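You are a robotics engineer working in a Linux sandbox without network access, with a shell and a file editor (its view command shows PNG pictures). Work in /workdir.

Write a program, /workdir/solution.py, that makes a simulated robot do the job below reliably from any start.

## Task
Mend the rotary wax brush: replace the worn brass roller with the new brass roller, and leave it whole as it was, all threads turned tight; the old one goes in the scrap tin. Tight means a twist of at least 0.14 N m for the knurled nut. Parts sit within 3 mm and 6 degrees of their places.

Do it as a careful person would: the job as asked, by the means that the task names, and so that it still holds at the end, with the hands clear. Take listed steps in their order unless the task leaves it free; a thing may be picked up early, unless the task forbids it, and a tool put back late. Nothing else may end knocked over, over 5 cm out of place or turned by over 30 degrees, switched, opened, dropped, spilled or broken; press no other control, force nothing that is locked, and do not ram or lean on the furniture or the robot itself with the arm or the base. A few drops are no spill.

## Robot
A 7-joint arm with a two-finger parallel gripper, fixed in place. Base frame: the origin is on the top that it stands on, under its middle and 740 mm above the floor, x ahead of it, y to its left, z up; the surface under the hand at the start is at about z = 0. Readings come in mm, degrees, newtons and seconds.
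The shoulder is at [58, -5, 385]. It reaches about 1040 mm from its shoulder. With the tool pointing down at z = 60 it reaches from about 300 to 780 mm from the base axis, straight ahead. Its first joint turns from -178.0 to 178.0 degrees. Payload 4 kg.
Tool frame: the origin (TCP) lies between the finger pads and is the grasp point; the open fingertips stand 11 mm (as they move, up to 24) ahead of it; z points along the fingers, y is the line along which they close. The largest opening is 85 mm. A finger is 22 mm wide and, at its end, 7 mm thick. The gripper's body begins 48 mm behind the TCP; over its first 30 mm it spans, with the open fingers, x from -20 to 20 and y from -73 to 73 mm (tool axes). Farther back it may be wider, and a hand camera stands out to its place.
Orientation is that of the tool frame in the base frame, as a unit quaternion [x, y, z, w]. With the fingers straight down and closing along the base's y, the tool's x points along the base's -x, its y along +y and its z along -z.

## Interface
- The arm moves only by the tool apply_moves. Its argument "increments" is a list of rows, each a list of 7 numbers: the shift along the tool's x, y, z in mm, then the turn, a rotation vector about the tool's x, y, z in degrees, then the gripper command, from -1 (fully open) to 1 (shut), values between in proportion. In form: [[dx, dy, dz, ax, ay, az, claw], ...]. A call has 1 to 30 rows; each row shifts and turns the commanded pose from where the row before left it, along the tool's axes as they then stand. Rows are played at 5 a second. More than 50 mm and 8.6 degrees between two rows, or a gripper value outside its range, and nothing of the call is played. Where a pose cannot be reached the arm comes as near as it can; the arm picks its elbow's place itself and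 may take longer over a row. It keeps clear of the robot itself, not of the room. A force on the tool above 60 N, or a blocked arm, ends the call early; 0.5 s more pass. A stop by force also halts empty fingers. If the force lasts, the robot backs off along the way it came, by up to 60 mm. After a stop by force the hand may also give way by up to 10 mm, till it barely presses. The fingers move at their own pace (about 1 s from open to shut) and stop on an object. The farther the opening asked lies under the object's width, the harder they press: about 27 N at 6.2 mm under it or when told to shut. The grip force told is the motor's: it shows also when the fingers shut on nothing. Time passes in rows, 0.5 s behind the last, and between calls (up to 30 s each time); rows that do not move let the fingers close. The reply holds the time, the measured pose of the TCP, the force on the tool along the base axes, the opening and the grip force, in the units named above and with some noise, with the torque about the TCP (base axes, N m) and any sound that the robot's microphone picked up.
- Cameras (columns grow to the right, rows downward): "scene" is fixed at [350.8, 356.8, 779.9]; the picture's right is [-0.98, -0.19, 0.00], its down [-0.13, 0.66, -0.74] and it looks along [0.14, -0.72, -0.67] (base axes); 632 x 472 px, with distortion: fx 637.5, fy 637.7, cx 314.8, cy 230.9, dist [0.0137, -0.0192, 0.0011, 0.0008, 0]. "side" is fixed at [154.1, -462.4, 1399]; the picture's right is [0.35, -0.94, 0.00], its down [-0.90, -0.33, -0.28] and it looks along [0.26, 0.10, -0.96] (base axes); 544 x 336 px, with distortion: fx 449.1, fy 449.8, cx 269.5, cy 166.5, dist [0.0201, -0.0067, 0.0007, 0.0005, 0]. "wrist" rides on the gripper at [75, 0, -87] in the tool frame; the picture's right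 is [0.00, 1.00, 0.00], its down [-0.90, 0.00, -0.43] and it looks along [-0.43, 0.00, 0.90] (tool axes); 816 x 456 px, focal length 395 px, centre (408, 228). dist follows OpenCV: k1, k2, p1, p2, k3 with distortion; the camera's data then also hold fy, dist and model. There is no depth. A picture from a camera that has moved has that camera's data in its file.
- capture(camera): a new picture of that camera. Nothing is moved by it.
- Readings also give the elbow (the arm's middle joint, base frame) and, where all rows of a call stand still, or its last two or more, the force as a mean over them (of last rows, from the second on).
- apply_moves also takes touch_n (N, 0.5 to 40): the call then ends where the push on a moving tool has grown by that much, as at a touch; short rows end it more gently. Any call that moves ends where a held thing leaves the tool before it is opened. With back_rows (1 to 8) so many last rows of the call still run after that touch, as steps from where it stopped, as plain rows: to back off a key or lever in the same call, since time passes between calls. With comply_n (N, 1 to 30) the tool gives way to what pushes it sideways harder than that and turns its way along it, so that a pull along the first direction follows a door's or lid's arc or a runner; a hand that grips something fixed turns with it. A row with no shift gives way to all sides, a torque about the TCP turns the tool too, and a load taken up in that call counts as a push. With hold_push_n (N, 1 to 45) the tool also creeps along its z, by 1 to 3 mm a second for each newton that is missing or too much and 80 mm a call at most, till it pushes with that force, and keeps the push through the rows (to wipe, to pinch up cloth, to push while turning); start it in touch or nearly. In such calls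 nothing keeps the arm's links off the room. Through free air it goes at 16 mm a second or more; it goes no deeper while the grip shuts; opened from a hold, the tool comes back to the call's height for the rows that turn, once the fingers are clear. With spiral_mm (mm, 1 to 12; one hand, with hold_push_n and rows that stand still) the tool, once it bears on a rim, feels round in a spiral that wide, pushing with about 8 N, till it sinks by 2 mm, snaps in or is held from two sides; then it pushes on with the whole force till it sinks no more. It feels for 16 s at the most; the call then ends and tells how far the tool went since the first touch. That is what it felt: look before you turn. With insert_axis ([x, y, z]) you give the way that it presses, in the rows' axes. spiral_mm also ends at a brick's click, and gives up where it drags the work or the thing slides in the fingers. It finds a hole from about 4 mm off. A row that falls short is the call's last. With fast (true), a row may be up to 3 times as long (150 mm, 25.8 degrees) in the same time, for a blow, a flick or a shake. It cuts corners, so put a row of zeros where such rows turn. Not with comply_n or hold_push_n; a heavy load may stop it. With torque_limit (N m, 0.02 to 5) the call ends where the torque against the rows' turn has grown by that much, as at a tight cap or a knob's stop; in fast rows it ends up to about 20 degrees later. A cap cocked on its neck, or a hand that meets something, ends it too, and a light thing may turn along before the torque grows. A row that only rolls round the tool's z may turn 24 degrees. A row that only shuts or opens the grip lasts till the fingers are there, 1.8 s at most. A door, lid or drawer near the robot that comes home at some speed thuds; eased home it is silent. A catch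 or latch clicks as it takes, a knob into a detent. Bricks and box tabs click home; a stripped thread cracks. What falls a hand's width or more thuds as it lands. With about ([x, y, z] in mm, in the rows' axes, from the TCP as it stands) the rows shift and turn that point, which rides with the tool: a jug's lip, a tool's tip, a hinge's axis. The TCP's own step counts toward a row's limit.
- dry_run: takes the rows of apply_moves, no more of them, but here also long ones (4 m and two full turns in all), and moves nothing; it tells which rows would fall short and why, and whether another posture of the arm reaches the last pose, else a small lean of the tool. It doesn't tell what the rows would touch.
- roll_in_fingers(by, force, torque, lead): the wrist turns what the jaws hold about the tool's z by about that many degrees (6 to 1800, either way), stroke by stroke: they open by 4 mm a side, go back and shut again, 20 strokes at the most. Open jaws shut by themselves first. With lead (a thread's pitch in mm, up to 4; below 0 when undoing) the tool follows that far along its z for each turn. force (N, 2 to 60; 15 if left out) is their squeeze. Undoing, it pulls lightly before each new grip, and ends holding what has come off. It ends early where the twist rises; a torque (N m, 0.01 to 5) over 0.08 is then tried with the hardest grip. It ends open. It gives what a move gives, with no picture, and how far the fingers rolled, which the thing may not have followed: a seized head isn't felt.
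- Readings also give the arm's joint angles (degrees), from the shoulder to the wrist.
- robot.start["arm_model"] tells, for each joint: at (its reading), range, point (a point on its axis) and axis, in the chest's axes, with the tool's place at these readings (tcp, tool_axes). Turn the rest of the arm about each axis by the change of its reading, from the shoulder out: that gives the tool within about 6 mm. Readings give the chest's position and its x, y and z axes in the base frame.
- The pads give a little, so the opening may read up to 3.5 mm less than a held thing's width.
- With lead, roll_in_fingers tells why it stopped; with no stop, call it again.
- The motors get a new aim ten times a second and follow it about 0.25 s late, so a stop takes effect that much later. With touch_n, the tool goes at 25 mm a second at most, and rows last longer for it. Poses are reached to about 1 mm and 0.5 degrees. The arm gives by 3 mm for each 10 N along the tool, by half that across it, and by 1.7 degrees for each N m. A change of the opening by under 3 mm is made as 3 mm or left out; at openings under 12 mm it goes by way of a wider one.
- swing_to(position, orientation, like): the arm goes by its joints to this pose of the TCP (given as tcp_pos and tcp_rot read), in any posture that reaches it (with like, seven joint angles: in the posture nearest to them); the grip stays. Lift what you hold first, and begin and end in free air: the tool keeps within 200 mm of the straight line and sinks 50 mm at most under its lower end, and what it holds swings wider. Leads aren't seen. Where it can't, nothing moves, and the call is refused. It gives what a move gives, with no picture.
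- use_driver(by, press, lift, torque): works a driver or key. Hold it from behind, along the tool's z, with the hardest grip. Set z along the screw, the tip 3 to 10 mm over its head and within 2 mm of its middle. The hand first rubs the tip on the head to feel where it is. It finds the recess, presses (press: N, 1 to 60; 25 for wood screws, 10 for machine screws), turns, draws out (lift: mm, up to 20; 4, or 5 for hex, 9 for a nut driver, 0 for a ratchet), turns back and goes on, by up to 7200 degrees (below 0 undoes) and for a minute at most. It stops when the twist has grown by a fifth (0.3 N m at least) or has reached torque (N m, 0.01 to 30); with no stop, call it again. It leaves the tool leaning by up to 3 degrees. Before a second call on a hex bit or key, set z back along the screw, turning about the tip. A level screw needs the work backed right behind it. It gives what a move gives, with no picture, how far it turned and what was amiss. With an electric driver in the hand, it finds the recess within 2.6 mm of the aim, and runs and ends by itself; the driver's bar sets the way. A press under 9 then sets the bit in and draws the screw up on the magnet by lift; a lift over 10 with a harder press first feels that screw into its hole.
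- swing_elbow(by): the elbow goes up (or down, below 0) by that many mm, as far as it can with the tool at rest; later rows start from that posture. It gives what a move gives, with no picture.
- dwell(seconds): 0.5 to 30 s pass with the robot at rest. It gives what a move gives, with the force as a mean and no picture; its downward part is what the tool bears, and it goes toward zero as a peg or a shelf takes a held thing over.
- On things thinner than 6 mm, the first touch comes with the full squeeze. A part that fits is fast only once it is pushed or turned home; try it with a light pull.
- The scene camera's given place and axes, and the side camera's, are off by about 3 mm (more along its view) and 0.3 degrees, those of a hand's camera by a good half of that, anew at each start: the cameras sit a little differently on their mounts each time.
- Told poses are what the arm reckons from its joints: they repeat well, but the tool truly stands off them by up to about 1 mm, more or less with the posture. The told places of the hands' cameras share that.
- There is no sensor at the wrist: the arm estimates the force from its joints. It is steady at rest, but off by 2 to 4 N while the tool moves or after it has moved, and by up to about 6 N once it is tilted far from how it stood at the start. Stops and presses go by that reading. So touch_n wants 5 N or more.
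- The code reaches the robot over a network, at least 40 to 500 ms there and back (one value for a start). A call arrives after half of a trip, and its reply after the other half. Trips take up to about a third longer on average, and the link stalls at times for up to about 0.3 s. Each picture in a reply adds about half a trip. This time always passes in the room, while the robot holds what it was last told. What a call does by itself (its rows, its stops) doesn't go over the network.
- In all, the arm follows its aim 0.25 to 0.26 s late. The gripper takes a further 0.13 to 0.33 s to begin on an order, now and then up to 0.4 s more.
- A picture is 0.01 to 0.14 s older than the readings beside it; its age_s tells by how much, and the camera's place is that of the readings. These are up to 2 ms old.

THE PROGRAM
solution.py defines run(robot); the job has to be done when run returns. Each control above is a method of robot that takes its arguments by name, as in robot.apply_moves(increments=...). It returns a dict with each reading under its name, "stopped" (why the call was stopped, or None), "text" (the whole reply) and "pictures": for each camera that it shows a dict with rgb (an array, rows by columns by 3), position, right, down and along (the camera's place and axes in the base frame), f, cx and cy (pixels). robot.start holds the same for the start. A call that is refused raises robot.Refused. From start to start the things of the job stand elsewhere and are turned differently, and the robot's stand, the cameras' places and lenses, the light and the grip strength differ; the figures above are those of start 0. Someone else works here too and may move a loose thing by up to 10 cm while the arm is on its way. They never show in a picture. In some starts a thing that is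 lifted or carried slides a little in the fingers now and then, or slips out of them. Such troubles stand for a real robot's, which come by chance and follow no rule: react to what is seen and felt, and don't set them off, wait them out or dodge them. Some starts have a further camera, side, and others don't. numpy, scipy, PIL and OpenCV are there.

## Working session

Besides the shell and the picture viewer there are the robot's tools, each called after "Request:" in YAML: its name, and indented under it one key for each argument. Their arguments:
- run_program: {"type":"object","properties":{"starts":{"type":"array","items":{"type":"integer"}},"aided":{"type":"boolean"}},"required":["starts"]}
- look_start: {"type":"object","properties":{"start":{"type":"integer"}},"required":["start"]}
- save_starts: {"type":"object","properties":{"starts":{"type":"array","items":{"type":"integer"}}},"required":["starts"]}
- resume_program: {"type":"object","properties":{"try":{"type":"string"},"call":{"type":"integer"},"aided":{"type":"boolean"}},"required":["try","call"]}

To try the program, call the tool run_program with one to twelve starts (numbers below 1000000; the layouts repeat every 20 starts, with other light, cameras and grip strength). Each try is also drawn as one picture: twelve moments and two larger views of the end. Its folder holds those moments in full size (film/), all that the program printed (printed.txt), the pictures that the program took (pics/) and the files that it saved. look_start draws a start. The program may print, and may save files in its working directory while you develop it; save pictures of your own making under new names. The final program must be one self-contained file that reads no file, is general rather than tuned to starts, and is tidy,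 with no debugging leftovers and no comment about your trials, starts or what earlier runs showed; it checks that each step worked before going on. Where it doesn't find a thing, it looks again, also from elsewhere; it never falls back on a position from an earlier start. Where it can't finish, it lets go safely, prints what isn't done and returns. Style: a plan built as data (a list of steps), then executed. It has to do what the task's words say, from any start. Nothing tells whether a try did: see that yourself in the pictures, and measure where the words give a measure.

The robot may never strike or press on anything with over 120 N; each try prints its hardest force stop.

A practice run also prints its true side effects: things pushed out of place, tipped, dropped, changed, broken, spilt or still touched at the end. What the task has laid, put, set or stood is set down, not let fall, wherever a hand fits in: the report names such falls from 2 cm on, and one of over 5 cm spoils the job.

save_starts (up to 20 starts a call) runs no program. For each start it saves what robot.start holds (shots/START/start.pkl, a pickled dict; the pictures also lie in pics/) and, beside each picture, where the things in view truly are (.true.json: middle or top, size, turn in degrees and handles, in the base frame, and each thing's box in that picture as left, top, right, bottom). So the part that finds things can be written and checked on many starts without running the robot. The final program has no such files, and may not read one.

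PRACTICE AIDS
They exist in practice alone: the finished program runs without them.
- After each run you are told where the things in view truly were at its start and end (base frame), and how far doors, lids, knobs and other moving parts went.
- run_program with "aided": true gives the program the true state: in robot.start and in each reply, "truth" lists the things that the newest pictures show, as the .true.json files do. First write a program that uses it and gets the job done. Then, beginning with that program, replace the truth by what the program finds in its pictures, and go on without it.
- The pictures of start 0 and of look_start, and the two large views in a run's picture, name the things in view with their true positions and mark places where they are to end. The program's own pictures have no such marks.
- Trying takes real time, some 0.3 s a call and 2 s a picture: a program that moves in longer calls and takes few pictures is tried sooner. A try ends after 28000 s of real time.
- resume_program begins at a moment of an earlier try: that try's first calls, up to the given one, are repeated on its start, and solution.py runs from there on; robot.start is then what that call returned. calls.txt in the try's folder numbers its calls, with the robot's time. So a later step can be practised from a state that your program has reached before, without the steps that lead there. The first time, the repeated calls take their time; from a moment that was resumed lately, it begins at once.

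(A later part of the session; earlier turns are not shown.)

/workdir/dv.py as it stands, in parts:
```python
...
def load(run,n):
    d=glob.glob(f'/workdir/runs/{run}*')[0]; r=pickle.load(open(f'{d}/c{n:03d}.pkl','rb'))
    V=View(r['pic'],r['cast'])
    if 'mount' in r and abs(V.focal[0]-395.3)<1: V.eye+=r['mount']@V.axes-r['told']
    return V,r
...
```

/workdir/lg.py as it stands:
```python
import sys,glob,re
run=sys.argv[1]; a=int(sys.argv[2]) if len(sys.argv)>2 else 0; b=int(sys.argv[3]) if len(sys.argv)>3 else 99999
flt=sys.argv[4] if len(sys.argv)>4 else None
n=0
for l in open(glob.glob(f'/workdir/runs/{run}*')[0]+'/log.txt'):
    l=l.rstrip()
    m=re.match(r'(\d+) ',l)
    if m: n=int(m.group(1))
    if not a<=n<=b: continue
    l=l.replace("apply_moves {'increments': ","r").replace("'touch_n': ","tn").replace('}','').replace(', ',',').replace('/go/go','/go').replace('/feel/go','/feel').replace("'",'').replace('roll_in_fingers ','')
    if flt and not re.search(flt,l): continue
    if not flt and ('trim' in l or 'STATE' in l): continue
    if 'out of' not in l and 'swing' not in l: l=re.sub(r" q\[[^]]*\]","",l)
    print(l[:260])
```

```bash
cd /workdir && python3 lg.py 013_start8 52 66; echo; python3 lg.py 013_start13 228 241
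```

```text
52 t290.7 park/travel/go r7 p[299.8,194.6,292.0] F[0.2,-1.7,-1.4] o39.5/27.2
53 t292.9 park/travel/go r6 p[298.5,194.1,81.3] F[0.6,-1.0,0.3] o39.5/27.4
54 t295.6 park/set_down/feel r9,tn7.0 p[299.1,194.7,37.6] F[0.0,0.1,-0.1] o39.5/27.2
55 t298.1 park/set_down/feel r9,tn6.0 p[299.0,194.3,30.9] F[0.2,-1.3,0.3] o39.5/27.2 [stopped in row 8: TOUCH]
56 t299.6 park/set_down/let_go/fingers r1 p[299.0,194.3,30.9] F[0.3,-1.1,0.1] o55.7/0.0
57 t301.2 park/set_down/go r4 p[299.0,194.7,100.7] F[0.5,-1.3,-0.5] o55.7/0.1
58 park/set_down CAP collar(305,191,10,-128,0)
== take the nylon roller off (call 58)
   # best_heading -30.0 44.0
59 t303.4 lift_off/fingers r1 p[298.7,194.6,100.0] F[0.5,-1.4,-0.6] o70.9/0.1
60 t305.7 lift_off/travel/go r5 p[299.3,194.6,240.3] F[-0.1,0.6,-0.8] o70.9/0.1 q[99,26,29,133,42,41,-138] ["out of reach,approached as far as the arm can: row 5 (row 5: the arm would meet the robots body; short by 22.0 mm and 0.0 degrees)"]
   # RAISED Trouble the arm stopped on its way: out of reach
61 t306.7 recover/go r5,tn25.0 p[299.2,194.6,240.3] F[-0.1,0.6,-0.8] o70.9/0.1 q[99,26,29,133,42,41,-138] ["out of reach,approached as far as the arm can: row 1 (row 1: the arm would meet the robots body; short by 4.0 mm and 0.0 degrees)"]
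== take the nylon roller off (call 61)
   # best_heading -30.0 44.0
62 t307.8 lift_off/fingers r1 p[299.2,194.6,240.3] F[-0.2,0.6,-0.8] o70.9/0.1
63 t308.8 lift_off/travel/go r1 p[299.2,194.6,240.3] F[-0.1,0.6,-0.8] o70.9/0.0 q[99,26,29,133,42,41,-138] ["out of reach,approached as far as the arm can: row 1 (row 1: the arm would meet the robots body; short by 22.0 mm and 0.0 degrees)"]
   # RAISED Trouble the arm stopped on its way: out of reach
64 t309.9 recover/go r5,tn25.0 p[299.2,194.6,240.3] F[-0.1,0.6,-0.8] o70.9/0.0 q[99,26,29,133,42,41,-138] ["out of reach,approached as far as the arm can: row 1 (row 1: the arm would meet the robots body; short by 4.0 mm and 0.0 degrees)"]
== take the nylon roller off (call 64)
   # best_heading -30.0 44.0
65 t311.0 lift_off/fingers r1 p[299.2,194.6,240.3] F[-0.1,0.5,-0.8] o70.9/0.0
66 t312.1 lift_off/travel/go r1 p[299.2,194.6,240.3] F[-0.1,0.6,-0.8] o70.9/0.0 q[99,26,29,133,42,41,-138] ["out of reach,approached as far as the arm can: row 1 (row 1: the arm would meet the robots body; short by 22.0 mm and 0.0 degrees)"]
   # RAISED Trouble the arm stopped on its way: out of reach

228 fit/see_held CAP collar(481,-254,222,148,0)
   # find_face clamp near [481.5,-253.1,227.0] -> [-0.01,-0.55,-0.6]
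229 t573.4 fit/slide_down/go r1 p[480.1,-247.4,229.6] F[-0.3,1.5,0.7] o40.0/27.2
230 t575.5 fit/slide_down/feel r8,tn9.0 p[480.5,-247.6,207.3] F[-0.3,0.7,0.8] o40.0/27.3
231 t577.9 fit/slide_down/feel r8,tn7.0 p[480.2,-247.9,200.0] F[-1.2,0.2,1.1] o40.0/28.0 [stopped in row 8: TOUCH]
232 t579.1 fit/let_go/fingers r1 p[480.2,-247.8,200.0] F[-0.9,0.5,0.6] o56.0/0.0
233 t580.1 fit/go r2 p[479.7,-247.0,225.5] F[-0.8,0.2,0.3] o56.0/0.2
234 fit CAP new(481,-254,95,-42,0) nylon(481,-254,151,-48,0) collar(481,-254,178,148,0)
   # seen_on_shaft clamp collar [0.06,0.12,183.0]
== screw the nut on tight (call 234)
235 t581.4 tighten/start_nut/pick_up/fingers r1 p[479.6,-247.1,225.2] F[-1.0,0.1,0.4] o45.9/0.0
   # best_heading 30.0 40.67
   # best_heading -130.0 41.0
   # best_heading 30.0 40.67
236 t584.8 tighten/start_nut/pick_up/travel/go r29 p[484.6,-304.9,225.1] F[-1.3,0.1,1.9] o45.9/0.1 q[-175,-68,-87,98,-78,84,62] [out of reach,approached as far as the arm can: row 14 (row 14: joint 1 at its end (1 is at the shoulder); short by 5.0 mm and 4.0 d
   # RAISED Trouble the arm stopped on its way: out of reach
237 t586.9 recover/go r8,tn25.0 p[484.6,-305.0,262.1] F[-1.6,0.5,-0.9] o45.9/0.1
== screw the nut on tight (call 237)
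238 t587.7 tighten/start_nut/pick_up/fingers r1 p[484.7,-305.1,262.0] F[-1.7,0.6,-0.7] o45.9/0.0
   # best_heading 30.0 41.61
   # best_heading 30.0 40.93
   # best_heading 30.0 41.61
239 t588.5 tighten/start_nut/pick_up/travel/go r10 p[485.4,-305.1,263.0] F[-1.7,0.8,-0.8] o45.9/0.1 q[-176,-64,-86,95,-73,85,60] [out of reach,approached as far as the arm can: row 1 (row 1: joint 1 at its end (1 is at the shoulder); short by 8.0 mm and 5.0 de
   # RAISED Trouble the arm stopped on its way: out of reach
== screw the nut on tight (call 239)
240 t589.3 tighten/start_nut/pick_up/fingers r1 p[485.4,-305.0,262.9] F[-1.9,0.6,-1.0] o45.9/0.0
   # best_heading 30.0 41.63
   # best_heading 30.0 40.95
   # best_heading 30.0 41.63
241 t590.0 tighten/start_nut/pick_up/travel/go r10 p[485.9,-305.3,262.7] F[-1.7,0.6,-0.3] o45.9/0.0 q[-175,-64,-85,95,-74,86,61] [out of reach,approached as far as the arm can: row 1 (row 1: joint 1 at its end (1 is at the shoulder); short by 8.0 mm and 5.0 de
   # RAISED Trouble the arm stopped on its way: out of reach
== screw the nut on tight (call 241)
```

```bash
cd /workdir && python3 lg.py 013_start13 148 176; echo; python3 lg.py 013_start12 22 44
```

```text
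148 t441.9 fit/let_go/fingers r1 p[479.8,-253.9,113.3] F[-2.9,-0.8,-1.0] o70.3/0.0
149 t444.1 fit/go r8 p[480.2,-254.3,226.0] F[-3.3,-0.8,-1.6] o70.8/0.2
150 fit CAP new(480,-254,95,-41,0) handle(480,-254,102,135,0)
   # seen_on_shaft new brass roller [-0.28,-0.28,117.0]
== fit the spacer (call 150)
151 t445.4 fit/pick_up/fingers r1 p[479.9,-254.2,225.3] F[-3.4,-0.8,-2.0] o52.9/0.2
   # best_heading -110.0 34.13
   # best_heading -120.0 33.43
   # best_heading -170.0 -288.6
152 t448.0 fit/pick_up/travel/go r6 p[303.0,-159.0,225.2] F[-1.9,0.5,-1.0] o52.9/0.1
153 t450.4 fit/pick_up/travel/go r4 p[302.5,-159.6,100.0] F[-1.4,0.8,-0.9] o52.9/0.1
154 fit/pick_up CAP
155 t451.4 fit/pick_up/reach_round/go r1 p[302.6,-159.7,100.0] F[-1.6,0.9,-1.0] o52.4/0.0
156 t454.8 fit/pick_up/reach_round/feel r14,tn7.0 p[302.3,-159.4,32.8] F[-1.2,0.6,-1.0] o52.4/0.1
157 fit/pick_up/reach_round CAP spacer(354,-244,11,152,0)
   # reach_round size_error 3.08
158 t456.2 fit/pick_up/shut_on/fingers r1 p[302.3,-159.4,32.6] F[-1.5,0.5,-1.0] o26.9/0.0
   # RAISED Trouble the spacer is not in the fingers
159 t457.6 recover/let_go/fingers r1 p[302.3,-159.4,32.6] F[-1.3,0.6,-1.0] o52.4/0.1
160 t464.1 recover/go r30,tn25.0 p[302.0,-158.7,177.3] F[-1.5,0.1,-1.4] o52.9/0.0
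161 t468.1 recover/go r17,tn25.0 p[301.5,-158.9,259.1] F[-2.2,0.9,-1.2] o52.9/0.0
== fit the spacer (call 161)
162 t469.7 fit/locate/fingers r1 p[301.4,-158.9,259.1] F[-2.2,1.0,-1.4] o85.1/0.1
163 t470.8 fit/locate/overviews/go r2 p[301.0,-159.2,319.5] F[-1.4,0.5,-1.2] o85.1/0.0
165 t483.7 fit/locate/overviews/swing swing_to {position: [350.27,-193.16,400.0] p[349.8,-193.2,399.8] F[0.1,0.5,-0.6] o85.1/0.0 q[-42,6,5,103,-16,72,98]
166 t484.5 fit/locate/overviews/swing/go r1 p[350.8,-193.5,401.0] F[-0.3,0.1,-0.6] o85.1/0.0 q[-42,6,5,103,-16,72,98]
167 fit/locate/overviews CAP
168 t486.6 fit/pick_up/fingers r1 p[350.8,-193.5,400.7] F[-0.4,0.1,-0.7] o52.4/0.1
   # best_heading -90.0 33.2
   # best_heading 60.0 41.03
   # best_heading -180.0 21.87
169 t493.2 fit/pick_up/travel/go r22 p[356.4,-236.6,399.6] F[-1.1,2.0,-0.4] o52.4/0.1
170 t496.0 fit/pick_up/travel/go r8 p[357.3,-236.5,99.9] F[0.0,1.7,0.5] o52.4/0.1
171 fit/pick_up CAP
172 t497.1 fit/pick_up/reach_round/go r1 p[357.1,-236.5,100.4] F[-0.2,1.6,0.5] o52.4/0.1
174 t501.2 fit/pick_up/reach_round/feel r14,tn7.0 p[355.5,-236.7,32.4] F[-1.5,2.1,-0.1] o52.4/0.1
175 fit/pick_up/reach_round CAP
   # reach_round size_error -3.15
176 t503.1 fit/pick_up/shut_on/fingers r1 p[356.0,-236.3,32.4] F[-1.3,2.3,0.0] o36.1/26.3

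22 t162.7 unscrew/roll {by: -1800,force: 30,torque: 0.8,lead: -1.25 p[9.5,-419.5,215.9] F[-1.7,-1.1,-1.0] o44.4/0.1 [fingers rolled: -720.0,strokes: 5]
23 t163.5 unscrew/over_nut/go r1 p[10.6,-420.2,215.5] F[-0.7,-0.7,-1.6] o44.4/0.1
24 unscrew/over_nut/nut_height CAP nut(10,-420,196,118,0)
   # find_face knurled near [10.4,-420.1,202.2] -> [1.08,-1.28,-0.7]
   # nut_height 188.83
25 t164.6 unscrew/over_nut/go r1 p[10.2,-420.5,214.6] F[0.1,-0.6,-1.6] o44.4/0.1
26 t234.7 unscrew/roll {by: -1800,force: 30,torque: 0.8,lead: -1.25 p[10.6,-419.7,222.6] F[-1.5,0.2,1.8] o29.9/37.8 [fingers rolled: -720.0,strokes: 5,stopped: it has come off its thread and is still held,it has come off its thread and is still held]
27 t235.7 unscrew/pull_off/feel r2,tn25.0 p[10.4,-419.5,232.2] F[-0.6,0.2,-0.4] o29.9/37.9
28 t236.7 park/go r2 p[10.1,-419.8,292.8] F[-2.5,1.9,-1.0] o29.9/38.0
29 park/see_held CAP nut(10,-419,274,117,1)
   # find_face knurled near [10.3,-419.7,281.9] -> [1.12,-1.2,-2.75]
   # free_spot [-79.63,-516.05,5.0] -20.0
30 t241.7 park/travel/go r19 p[-77.4,-516.5,292.7] F[-2.1,1.1,0.0] o29.6/38.0
31 t243.6 park/travel/go r6 p[-77.4,-516.6,84.1] F[0.2,1.0,0.5] o29.6/37.5
32 t245.0 park/set_down/feel r9,tn7.0 p[-77.5,-516.4,60.7] F[-1.6,1.7,0.3] o0.0/10.6 [stopped in row 5: the held thing left the tool]
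   # RAISED Trouble the knurled nut is not in the fingers
33 t246.7 recover/let_go/fingers r1 p[-77.5,-516.1,60.5] F[-1.6,1.9,0.3] o46.4/0.0
34 t253.3 recover/go r30,tn25.0 p[-77.4,-516.7,207.8] F[0.3,-1.0,-1.7] o46.4/0.1
35 t256.2 recover/go r11,tn25.0 p[-77.4,-516.6,261.7] F[-0.5,1.7,-2.5] o46.4/0.0
== unscrew the nut and set it aside (call 35)
36 t257.6 locate/fingers r1 p[-77.4,-516.6,261.5] F[-0.5,1.7,-2.5] o85.3/0.0
37 t258.7 locate/overviews/go r2 p[-77.4,-516.5,321.7] F[-0.8,-2.3,0.6] o85.3/0.1
38 t267.1 locate/overviews/swing swing_to {position: [-79.17,-516.4,400.0] p[-79.0,-516.5,400.4] F[-0.1,2.2,0.9] o85.3/0.1 q[-97,30,-1,69,16,79,-86]
39 t268.0 locate/overviews/swing/go r1 p[-79.2,-516.4,399.4] F[0.7,2.0,0.6] o85.3/0.0 q[-97,30,-1,69,16,80,-87]
40 locate/overviews CAP nut(-76,-517,13,-20,0)
== take the collar off (call 40)
   # best_heading -180.0 44.0
41 t269.8 lift_off/fingers r1 p[-79.3,-516.3,399.2] F[0.6,1.9,0.9] o56.3/0.0
42 t271.3 lift_off/travel/go r4 p[16.0,-420.3,400.8] F[-2.2,1.3,1.9] o56.3/0.0
43 t272.7 lift_off/travel/go r4 p[17.4,-420.2,261.2] F[0.9,-0.2,2.2] o56.3/0.2
44 t273.6 lift_off/go r1 p[17.0,-420.0,229.4] F[-1.1,-0.7,2.9] o56.3/0.0
```

```bash
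cd /workdir && python3 lg.py 013_start11 118 190 | cut -c1-210
```

```text
118 t404.0 scrap/set_down/feel r9,tn7.0 p[623.0,-312.9,56.3] F[2.6,-3.0,-0.7] o53.6/34.9
119 t406.1 scrap/set_down/feel r9,tn6.0 p[623.5,-312.8,52.2] F[-1.8,-1.2,-0.7] o53.6/35.1 [stopped in row 7: TOUCH]
120 t407.4 scrap/set_down/let_go/fingers r1 p[623.5,-312.8,52.1] F[-1.6,-1.2,-1.1] o70.5/0.1
121 t408.7 scrap/set_down/go r3 p[622.7,-312.4,100.1] F[2.6,-2.1,-1.8] o70.5/0.1
122 scrap/set_down CAP worn(622,-312,31,94,0)
123 t411.7 scrap/review/overviews/go r6 p[622.3,-311.6,321.3] F[2.3,-1.9,0.8] o70.5/0.0
124 t414.6 scrap/review/overviews/swing swing_to {position: [553.74,-278.88,400.0] p[553.5,-278.9,399.4] F[2.4,-0.5,-0.3] o70.5/0.1 q[-38,34,0,62,-15,82,85]
125 t416.2 scrap/review/overviews/swing/go r1 p[553.8,-278.6,400.8] F[2.2,-1.1,-0.5] o70.5/0.1 q[-37,35,0,61,-15,83,84]
126 scrap/review/overviews CAP
   # find_tin [622.0,-312.5,40.0] 135.0
== fit the new roller (call 126)
127 t418.8 fit/pick_up/fingers r1 p[553.9,-278.7,400.9] F[2.1,-1.2,-0.6] o70.5/0.2
   # best_heading -100.0 30.34
   # best_heading 60.0 31.72
   # best_heading 40.0 -288.1
128 t424.5 fit/pick_up/travel/go r23 p[322.7,-114.5,400.6] F[1.0,-2.2,-1.9] o70.5/0.1
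129 t427.1 fit/pick_up/travel/go r8 p[322.9,-114.5,100.0] F[1.5,-1.6,-0.9] o70.5/0.1
130 fit/pick_up CAP
131 t428.4 fit/pick_up/reach_round/go r1 p[320.9,-112.9,100.7] F[2.5,-0.1,-0.9] o70.5/0.2
132 t431.3 fit/pick_up/reach_round/feel r11,tn7.0 p[320.7,-113.0,45.8] F[1.1,0.3,-2.0] o70.5/0.0
133 fit/pick_up/reach_round CAP
   # reach_round size_error -0.97
134 t433.7 fit/pick_up/shut_on/fingers r1 p[320.6,-112.9,46.0] F[0.9,0.8,-2.1] o53.6/34.8
135 t434.8 fit/pick_up/go r2 p[320.4,-113.0,61.2] F[1.3,-1.1,-3.6] o53.6/35.4
136 fit/see_held CAP new(320,-112,42,-53,0)
   # find_face new near [320.9,-112.4,64.2] -> [0.05,0.0,-1.19]
   # hexagon_turn 7.6 0.6
   # best_heading -92.22 43.84
137 t437.2 fit/travel/go r6 p[320.2,-112.3,263.5] F[3.3,-0.6,-3.6] o53.6/35.4
138 t439.0 fit/travel/go r5 p[481.3,-184.9,262.9] F[-0.2,-0.2,-2.8] o53.6/34.6
139 t439.9 fit/travel/go r1 p[481.5,-184.9,258.2] F[0.3,-0.4,-2.4] o53.6/34.8
140 fit/see_held CAP new(481,-183,232,-42,4)
   # find_face new near [482.0,-184.3,261.2] -> [0.04,1.7,-3.38]
   # hexagon_turn 20.53 0.2
141 t441.1 fit/go r1 p[481.0,-184.4,257.6] F[1.2,0.3,-3.0] o53.6/34.6
142 t442.1 fit/slide_down/go r1 p[480.0,-186.2,246.1] F[1.0,-1.0,-3.3] o53.6/34.8
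145 t446.9 fit/slide_down/feel r30,tn9.0 p[481.1,-185.7,219.3] F[1.7,-1.3,-2.4] o53.6/35.0 [stopped in row 12: TOUCH]
146 t448.0 fit/slide_down/feel r2,tn15.0 p[480.7,-187.3,220.5] F[3.9,1.0,-7.6] o53.6/34.5
147 t449.6 fit/slide_down/feel r30,tn9.0 p[481.4,-188.5,220.1] F[1.9,-1.0,-2.7] o53.6/33.9 [stopped in row 4: TOUCH]
148 t450.8 fit/slide_down/feel r3,tn15.0 p[480.3,-185.5,221.7] F[4.5,0.3,-5.1] o53.6/34.9
149 t452.2 fit/slide_down/feel r30,tn9.0 p[480.3,-186.2,221.7] F[2.1,-0.2,-3.5] o53.6/34.4 [stopped in row 3: TOUCH]
150 t453.5 fit/slide_down/feel r3,tn15.0 p[480.3,-188.3,223.8] F[1.0,-1.6,-2.9] o53.6/34.5
151 t455.0 fit/slide_down/feel r30,tn9.0 p[480.5,-187.8,219.8] F[1.3,-0.7,-3.1] o53.6/35.2 [stopped in row 4: TOUCH]
152 t456.3 fit/slide_down/feel r3,tn15.0 p[480.8,-186.3,222.7] F[1.6,-1.9,-4.2] o53.6/34.5
153 t457.9 fit/slide_down/feel r30,tn9.0 p[481.9,-185.4,218.5] F[1.5,-0.4,-2.1] o53.6/35.1 [stopped in row 4: TOUCH]
154 t459.0 fit/slide_down/feel r2,tn15.0 p[481.4,-187.3,220.7] F[1.0,-1.5,-3.9] o53.6/34.9
155 t460.6 fit/slide_down/feel r30,tn9.0 p[482.2,-187.0,216.5] F[0.9,0.3,-2.9] o53.6/34.8 [stopped in row 4: TOUCH]
156 t461.8 fit/slide_down/feel r3,tn15.0 p[479.0,-187.1,217.2] F[1.7,0.0,-8.4] o53.6/34.3
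157 t463.3 fit/slide_down/feel r30,tn9.0 p[479.4,-187.6,217.3] F[3.3,0.5,-5.7] o53.6/34.8 [stopped in row 4: TOUCH]
   # RAISED Trouble the new brass roller does not go down the shaft
158 t465.8 recover/go r9,tn25.0 p[479.2,-187.4,261.8] F[1.4,-0.7,-3.3] o53.6/34.0
== fit the new roller (call 158)
159 fit/see_held CAP new(479,-185,235,-47,2) handle(480,-184,102,135,1)
   # find_face new near [479.9,-184.9,262.4] -> [0.32,0.9,-6.42]
160 t467.0 fit/park/go r1 p[478.7,-186.7,292.4] F[1.1,-1.3,-2.7] o53.6/34.4
161 fit/park/see_held CAP new(479,-184,266,-47,2)
   # find_face new near [479.7,-183.3,287.6] -> [0.3,0.07,-0.88]
   # free_spot [347.96,-114.48,5.0] -90.0
162 t469.3 fit/park/travel/go r4 p[347.0,-115.7,292.6] F[1.7,-0.9,-2.3] o53.6/34.7
164 t472.0 fit/park/travel/go r5 p[345.6,-120.4,103.3] F[1.8,-3.0,-2.3] o53.6/34.6
166 t475.3 fit/park/set_down/feel r9,tn7.0 p[347.2,-118.8,61.4] F[0.8,1.0,-2.6] o53.6/34.8
167 t477.7 fit/park/set_down/feel r9,tn6.0 p[346.9,-119.0,54.1] F[0.9,0.7,-1.8] o53.6/35.2 [stopped in row 8: TOUCH]
168 t479.2 fit/park/set_down/let_go/fingers r1 p[346.8,-119.0,54.1] F[0.7,0.4,-3.2] o70.5/0.0
169 t480.5 fit/park/set_down/go r3 p[347.5,-118.3,99.8] F[1.4,1.4,-3.4] o70.5/0.0
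170 fit/park/set_down CAP new(346,-116,27,-40,0) handle(481,-184,102,135,0)
171 t481.7 fit/pick_up/fingers r1 p[347.4,-118.3,99.9] F[1.1,1.8,-3.1] o70.5/0.2
   # best_heading -90.0 35.29
   # best_heading -90.0 30.81
   # best_heading -90.0 -288.01
172 t482.6 fit/pick_up/travel/go r1 p[347.0,-115.4,99.5] F[0.3,1.2,-2.5] o70.5/0.1
173 fit/pick_up CAP
174 t483.9 fit/pick_up/reach_round/go r1 p[347.4,-115.2,99.6] F[0.7,1.2,-2.5] o70.5/0.0
175 t486.9 fit/pick_up/reach_round/feel r11,tn7.0 p[347.7,-115.3,45.4] F[0.3,0.3,-2.6] o70.5/0.1
176 fit/pick_up/reach_round CAP
   # reach_round size_error -0.9
177 t489.2 fit/pick_up/shut_on/fingers r1 p[347.5,-115.3,45.4] F[0.8,0.4,-2.1] o53.6/35.4
178 t490.3 fit/pick_up/go r2 p[347.5,-115.0,59.9] F[1.0,-1.1,-3.4] o53.6/35.8
179 fit/see_held CAP new(347,-116,41,-40,0)
   # find_face new near [347.1,-115.4,63.5] -> [0.86,-0.3,-1.21]
   # hexagon_turn 21.01 0.66
   # best_heading -95.63 43.89
180 t492.5 fit/travel/go r6 p[347.5,-115.2,262.4] F[2.8,-0.1,-2.9] o53.6/35.3
181 t494.2 fit/travel/go r4 p[481.9,-182.2,261.6] F[-1.4,0.7,-3.0] o53.6/35.5
182 t495.1 fit/travel/go r1 p[482.0,-182.7,255.8] F[0.4,-1.2,-1.4] o53.6/35.6
183 fit/see_held CAP new(482,-183,238,-45,0)
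   # find_face new near [482.4,-183.5,259.4] -> [0.16,0.4,-0.77]
   # hexagon_turn 13.0 0.52
184 t496.4 fit/go r1 p[481.9,-181.8,256.6] F[0.7,-0.5,-3.6] o53.6/35.1
186 t498.2 fit/slide_down/go r1 p[481.4,-184.6,242.6] F[0.6,-0.6,-3.0] o53.6/35.1
187 t504.9 fit/slide_down/feel r30,tn9.0 p[481.1,-184.8,152.6] F[1.6,0.9,-0.4] o53.6/35.5
188 t507.8 fit/slide_down/feel r11,tn9.0 p[481.4,-184.9,119.9] F[0.3,2.0,-2.1] o53.6/35.5
189 t509.9 fit/slide_down/feel r8,tn7.0 p[481.3,-184.8,114.0] F[-0.8,1.5,-1.6] o53.6/35.0 [stopped in row 7: TOUCH]
190 t511.2 fit/let_go/fingers r1 p[480.6,-186.1,113.8] F[0.7,0.2,-1.5] o70.9/0.1
```

```bash
cd /workdir && cat > q.py <<'E'
import sys,re,glob
for run in sys.argv[1:]:
  for d in sorted(glob.glob(f'runs/{run}*')):
    last=None; out=[]
    for l in open(d+'/log.txt'):
        m=re.match(r'(\d+) t\S+ (\S+) .* p\[([^]]*)\].* q\[([^]]*)\]',l)
        if not m: continue
        q=[int(x) for x in m.group(4).split(',')]
        if last is None or abs(q[2]-last[2])>18 or q[1]*last[1]<0:
            out.append(f"{m.group(1)}:{m.group(2).split('/')[0][:5]}{q}".replace(' ','')); last=q
    print(d[5:],' '.join(out)); print()
E
python3 q.py 013_start13 013_start8 013_start12 013_start9 013_start7; grep -h "out of reach" runs/013*/log.txt | grep -v RAISED | wc -l; python3 - <<'E'
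import pickle
s=pickle.load(open('/workdir/shots/8/start.pkl','rb')); print(s['arm_model'])
E
```

```text
013_start13 1:find_[-17,14,25,88,-6,79,-138] 2:surve[-42,24,-2,79,-15,76,89] 9:calib[-2,44,48,95,-37,58,-55] 11:calib[-17,38,23,94,-18,52,19] 18:unscr[-59,46,-48,93,40,59,170] 30:park[-54,44,-24,66,17,73,61] 39:lift_[-89,46,-53,106,-8,34,85] 71:park[20,34,23,95,24,66,-120] 99:scrap[-43,36,-2,59,-14,84,89] 129:fit[-38,63,-44,136,108,80,-175] 138:fit[-56,46,-76,132,84,87,-149] 139:fit[-30,56,-36,67,51,102,-153] 153:fit[15,51,14,132,59,29,-174] 160:recov[29,40,33,133,33,31,-141] 165:fit[-42,6,5,103,-16,72,98] 169:fit[-130,-52,-66,116,-34,53,-20] 170:fit[-148,-73,-116,133,-110,21,20] 179:fit[-136,-56,-89,130,-52,31,-16] 217:fit[-115,-74,-115,134,-91,21,-7] 225:fit[-104,-63,-83,131,-48,40,-25] 230:fit[-146,-62,-104,116,-61,27,-12] 241:tight[-175,-64,-85,95,-74,86,61]

013_start8 1:find_[-38,24,-64,91,22,79,152] 2:surve[20,26,-3,76,-13,73,72] 9:calib[54,46,44,86,-35,62,-65] 11:calib[42,42,22,86,-17,56,10] 17:unscr[4,50,-48,84,40,63,166] 29:park[38,33,-2,83,1,65,-37] 30:park[60,32,26,86,-16,64,-140]

013_start12 1:find_[-127,14,4,87,-1,79,-49] 9:calib[-130,41,-51,106,40,52,62] 11:calib[-115,33,-27,106,20,45,-11] 18:unscr[-134,44,-59,106,46,57,175] 28:park[-141,48,-81,99,49,77,171] 30:park[-127,42,-41,76,28,72,64] 38:locat[-97,30,-1,69,16,79,-86] 55:park[-49,57,26,134,61,17,-175] 102:scrap[-44,17,49,126,25,65,-132] 103:scrap[-86,44,3,44,13,92,-92] 137:fit[-14,65,28,133,28,12,-156] 156:fit[-47,35,50,132,15,42,-127] 224:tight[-126,41,-32,90,19,52,47] 244:tight[-56,42,64,109,-44,58,-130]

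013_start9 1:find_[-43,35,-88,83,35,95,138] 2:surve[-36,25,-2,77,-15,75,83] 9:calib[1,44,46,92,-36,60,-58] 11:calib[-11,39,23,91,-18,53,17] 17:unscr[-52,47,-46,90,37,59,172] 52:park[2,8,-9,134,49,48,-125] 54:park[31,56,19,133,57,23,-175] 103:scrap[-40,35,-2,61,-14,83,85] 132:fit[35,37,54,82,7,91,-114] 224:tight[-32,38,-31,94,23,54,32] 241:tight[3,45,48,91,-36,61,-148]

013_start7 1:find_[86,8,-2,92,0,80,92] 9:calib[34,46,-44,91,36,58,55] 11:calib[47,39,-20,92,16,52,-19] 20:unscr[26,54,-64,91,52,68,163] 33:park[51,65,-42,76,48,56,117] 103:scrap[44,1,-10,109,14,62,-59] 118:scrap[-23,73,-89,101,33,76,80] 126:scrap[44,1,-9,109,14,62,-59] 156:fit[12,71,-74,74,40,60,56] 225:tight[48,68,-52,76,55,63,33] 244:tight[82,40,37,93,-29,56,-161]

20
{'at': [-37.94, 24.46, -63.76, 90.57, 22.29, 78.83, 151.82], 'range': [[-175.0, 175.0], [-126.0, 126.0], [-175.0, 175.0], [2.0, 145.0], [-175.0, 175.0], [-117.0, 117.0], [-175.0, 175.0]], 'point': [[60.0, 0.0, -128.3], [56.7, -4.2, 0.0], [121.5, -62.8, 191.5], [187.8, -111.0, 385.4], [365.8, -9.2, 347.7], [457.5, 40.0, 327.4], [457.7, 40.1, 159.9]], 'axis': [[0.0, 0.0, 1.0], [0.6149, 0.7886, 0.0], [-0.3265, 0.2546, -0.9103], [-0.372, 0.8507, 0.3714], [-0.8656, -0.4624, 0.1922], [-0.4713, 0.882, -0.0009], [-0.0018, 0.0001, 1.0]], 'slides': [False, False, False, False, False, False, False], 'tcp': [457.9, 40.1, 17.9], 'tool_axes': [[-1.0, 0.001, -0.0018], [0.001, 1.0, -0.0001], [0.0018, -0.0001, -1.0]]}
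```

```bash
cd /workdir && cat > sl.py <<'E'
"""slides (truth of the held part in tool axes changing between pictures) and moved loose parts"""
import sys,glob,pickle,numpy as np
for run in sys.argv[1:]:
  for d in sorted(glob.glob(f'runs/{run}*')):
    prev={}; pos={}
    for f in sorted(glob.glob(d+'/c*.pkl')):
        r=pickle.load(open(f,'rb')); T={x['name']:x for x in r['truth'] or [] if 'centre' in x}
        h=r['held']; h={'spacer':'brush spacer'}.get(h,h)
        if h in T:
            c=np.array(T[h]['centre'])-r['tcp']; nom={'knurled nut':-18.7,'clamp collar':-22,'brush spacer':-21}.get(h,-18.5)
            if T[h]['tilt']>=2 or abs(c[2]-nom)>2.5: print(d[5:],f[-7:-4],r['who'],h,c.round(1),'tilt',T[h]['tilt'])
            pos.pop(h,None)
        for k,x in T.items():
            if k!=h and x['centre'][2]<40 and 'board' not in k and 'tin' not in k:
                if k in pos and np.linalg.norm(np.array(x['centre'])-pos[k])>4: print(d[5:],f[-7:-4],r['who'],'MOVED',k,np.array(x['centre'])-pos[k],'tilt',x['tilt'])
                pos[k]=np.array(x['centre'])
E
python3 sl.py 013 012
```

```text
013_start11 070 park/see_held nylon roller [ -0.5  -0.4 -19.4] tilt 4
013_start11 140 fit/see_held new brass roller [ -0.5   1.9 -26.2] tilt 4
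013_start11 159 fit/see_held new brass roller [ -0.2   2.4 -26.8] tilt 2
013_start11 161 fit/park/see_held new brass roller [  0.3   2.7 -26.4] tilt 2
013_start12 075 park/see_held nylon roller [ -1.5  -0.5 -27.9] tilt 1
013_start13 157 fit/pick_up/reach_round MOVED brush spacer [ 55. -78.   0.] tilt 0
013_start7 031 park/see_held knurled nut [ -0.4  -1.  -22.3] tilt 0
012_start0 119 scrap/find_tin_again/<genexpr>/overviews worn brass roller [ -4.8  -4.8 -16.6] tilt 25
012_start0 122 scrap/find_tin_again worn brass roller [ -2.   -7.9 -18.6] tilt 25
012_start0 126 scrap/find_tin_again/<genexpr>/overviews worn brass roller [ -5.2  -5.3 -17.6] tilt 25
012_start0 129 scrap/find_tin_again worn brass roller [ -0.9  -7.4 -18.1] tilt 25
012_start1 127 scrap/find_tin_again/<genexpr>/overviews worn brass roller [ -8.1   0.5 -16. ] tilt 25
012_start1 130 scrap/find_tin_again worn brass roller [ -5.9   5.9 -16.8] tilt 25
012_start1 206 fit/see_held new brass roller [  0.1   0.5 -21.4] tilt 0
012_start1 208 fit/park/see_held new brass roller [  0.3   1.7 -21.5] tilt 0
012_start1 263 fit/see_held new brass roller [  0.3   0.4 -21.5] tilt 0
012_start1 377 fit/see_held new brass roller [  0.1   0.4 -21.1] tilt 0
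012_start1 379 fit/park/see_held new brass roller [ -0.7   0.4 -21.7] tilt 0
012_start2 122 scrap/find_tin_again/<genexpr>/overviews worn brass roller [ -5.   -6.  -16.6] tilt 25
012_start2 125 scrap/find_tin_again worn brass roller [ -1.6  -7.4 -16.9] tilt 25
012_start3 114 scrap/find_tin_again/<genexpr>/overviews worn brass roller [ -4.9  -4.1 -15.4] tilt 25
012_start3 117 scrap/find_tin_again worn brass roller [ -6.7  -1.7 -14.9] tilt 25
```

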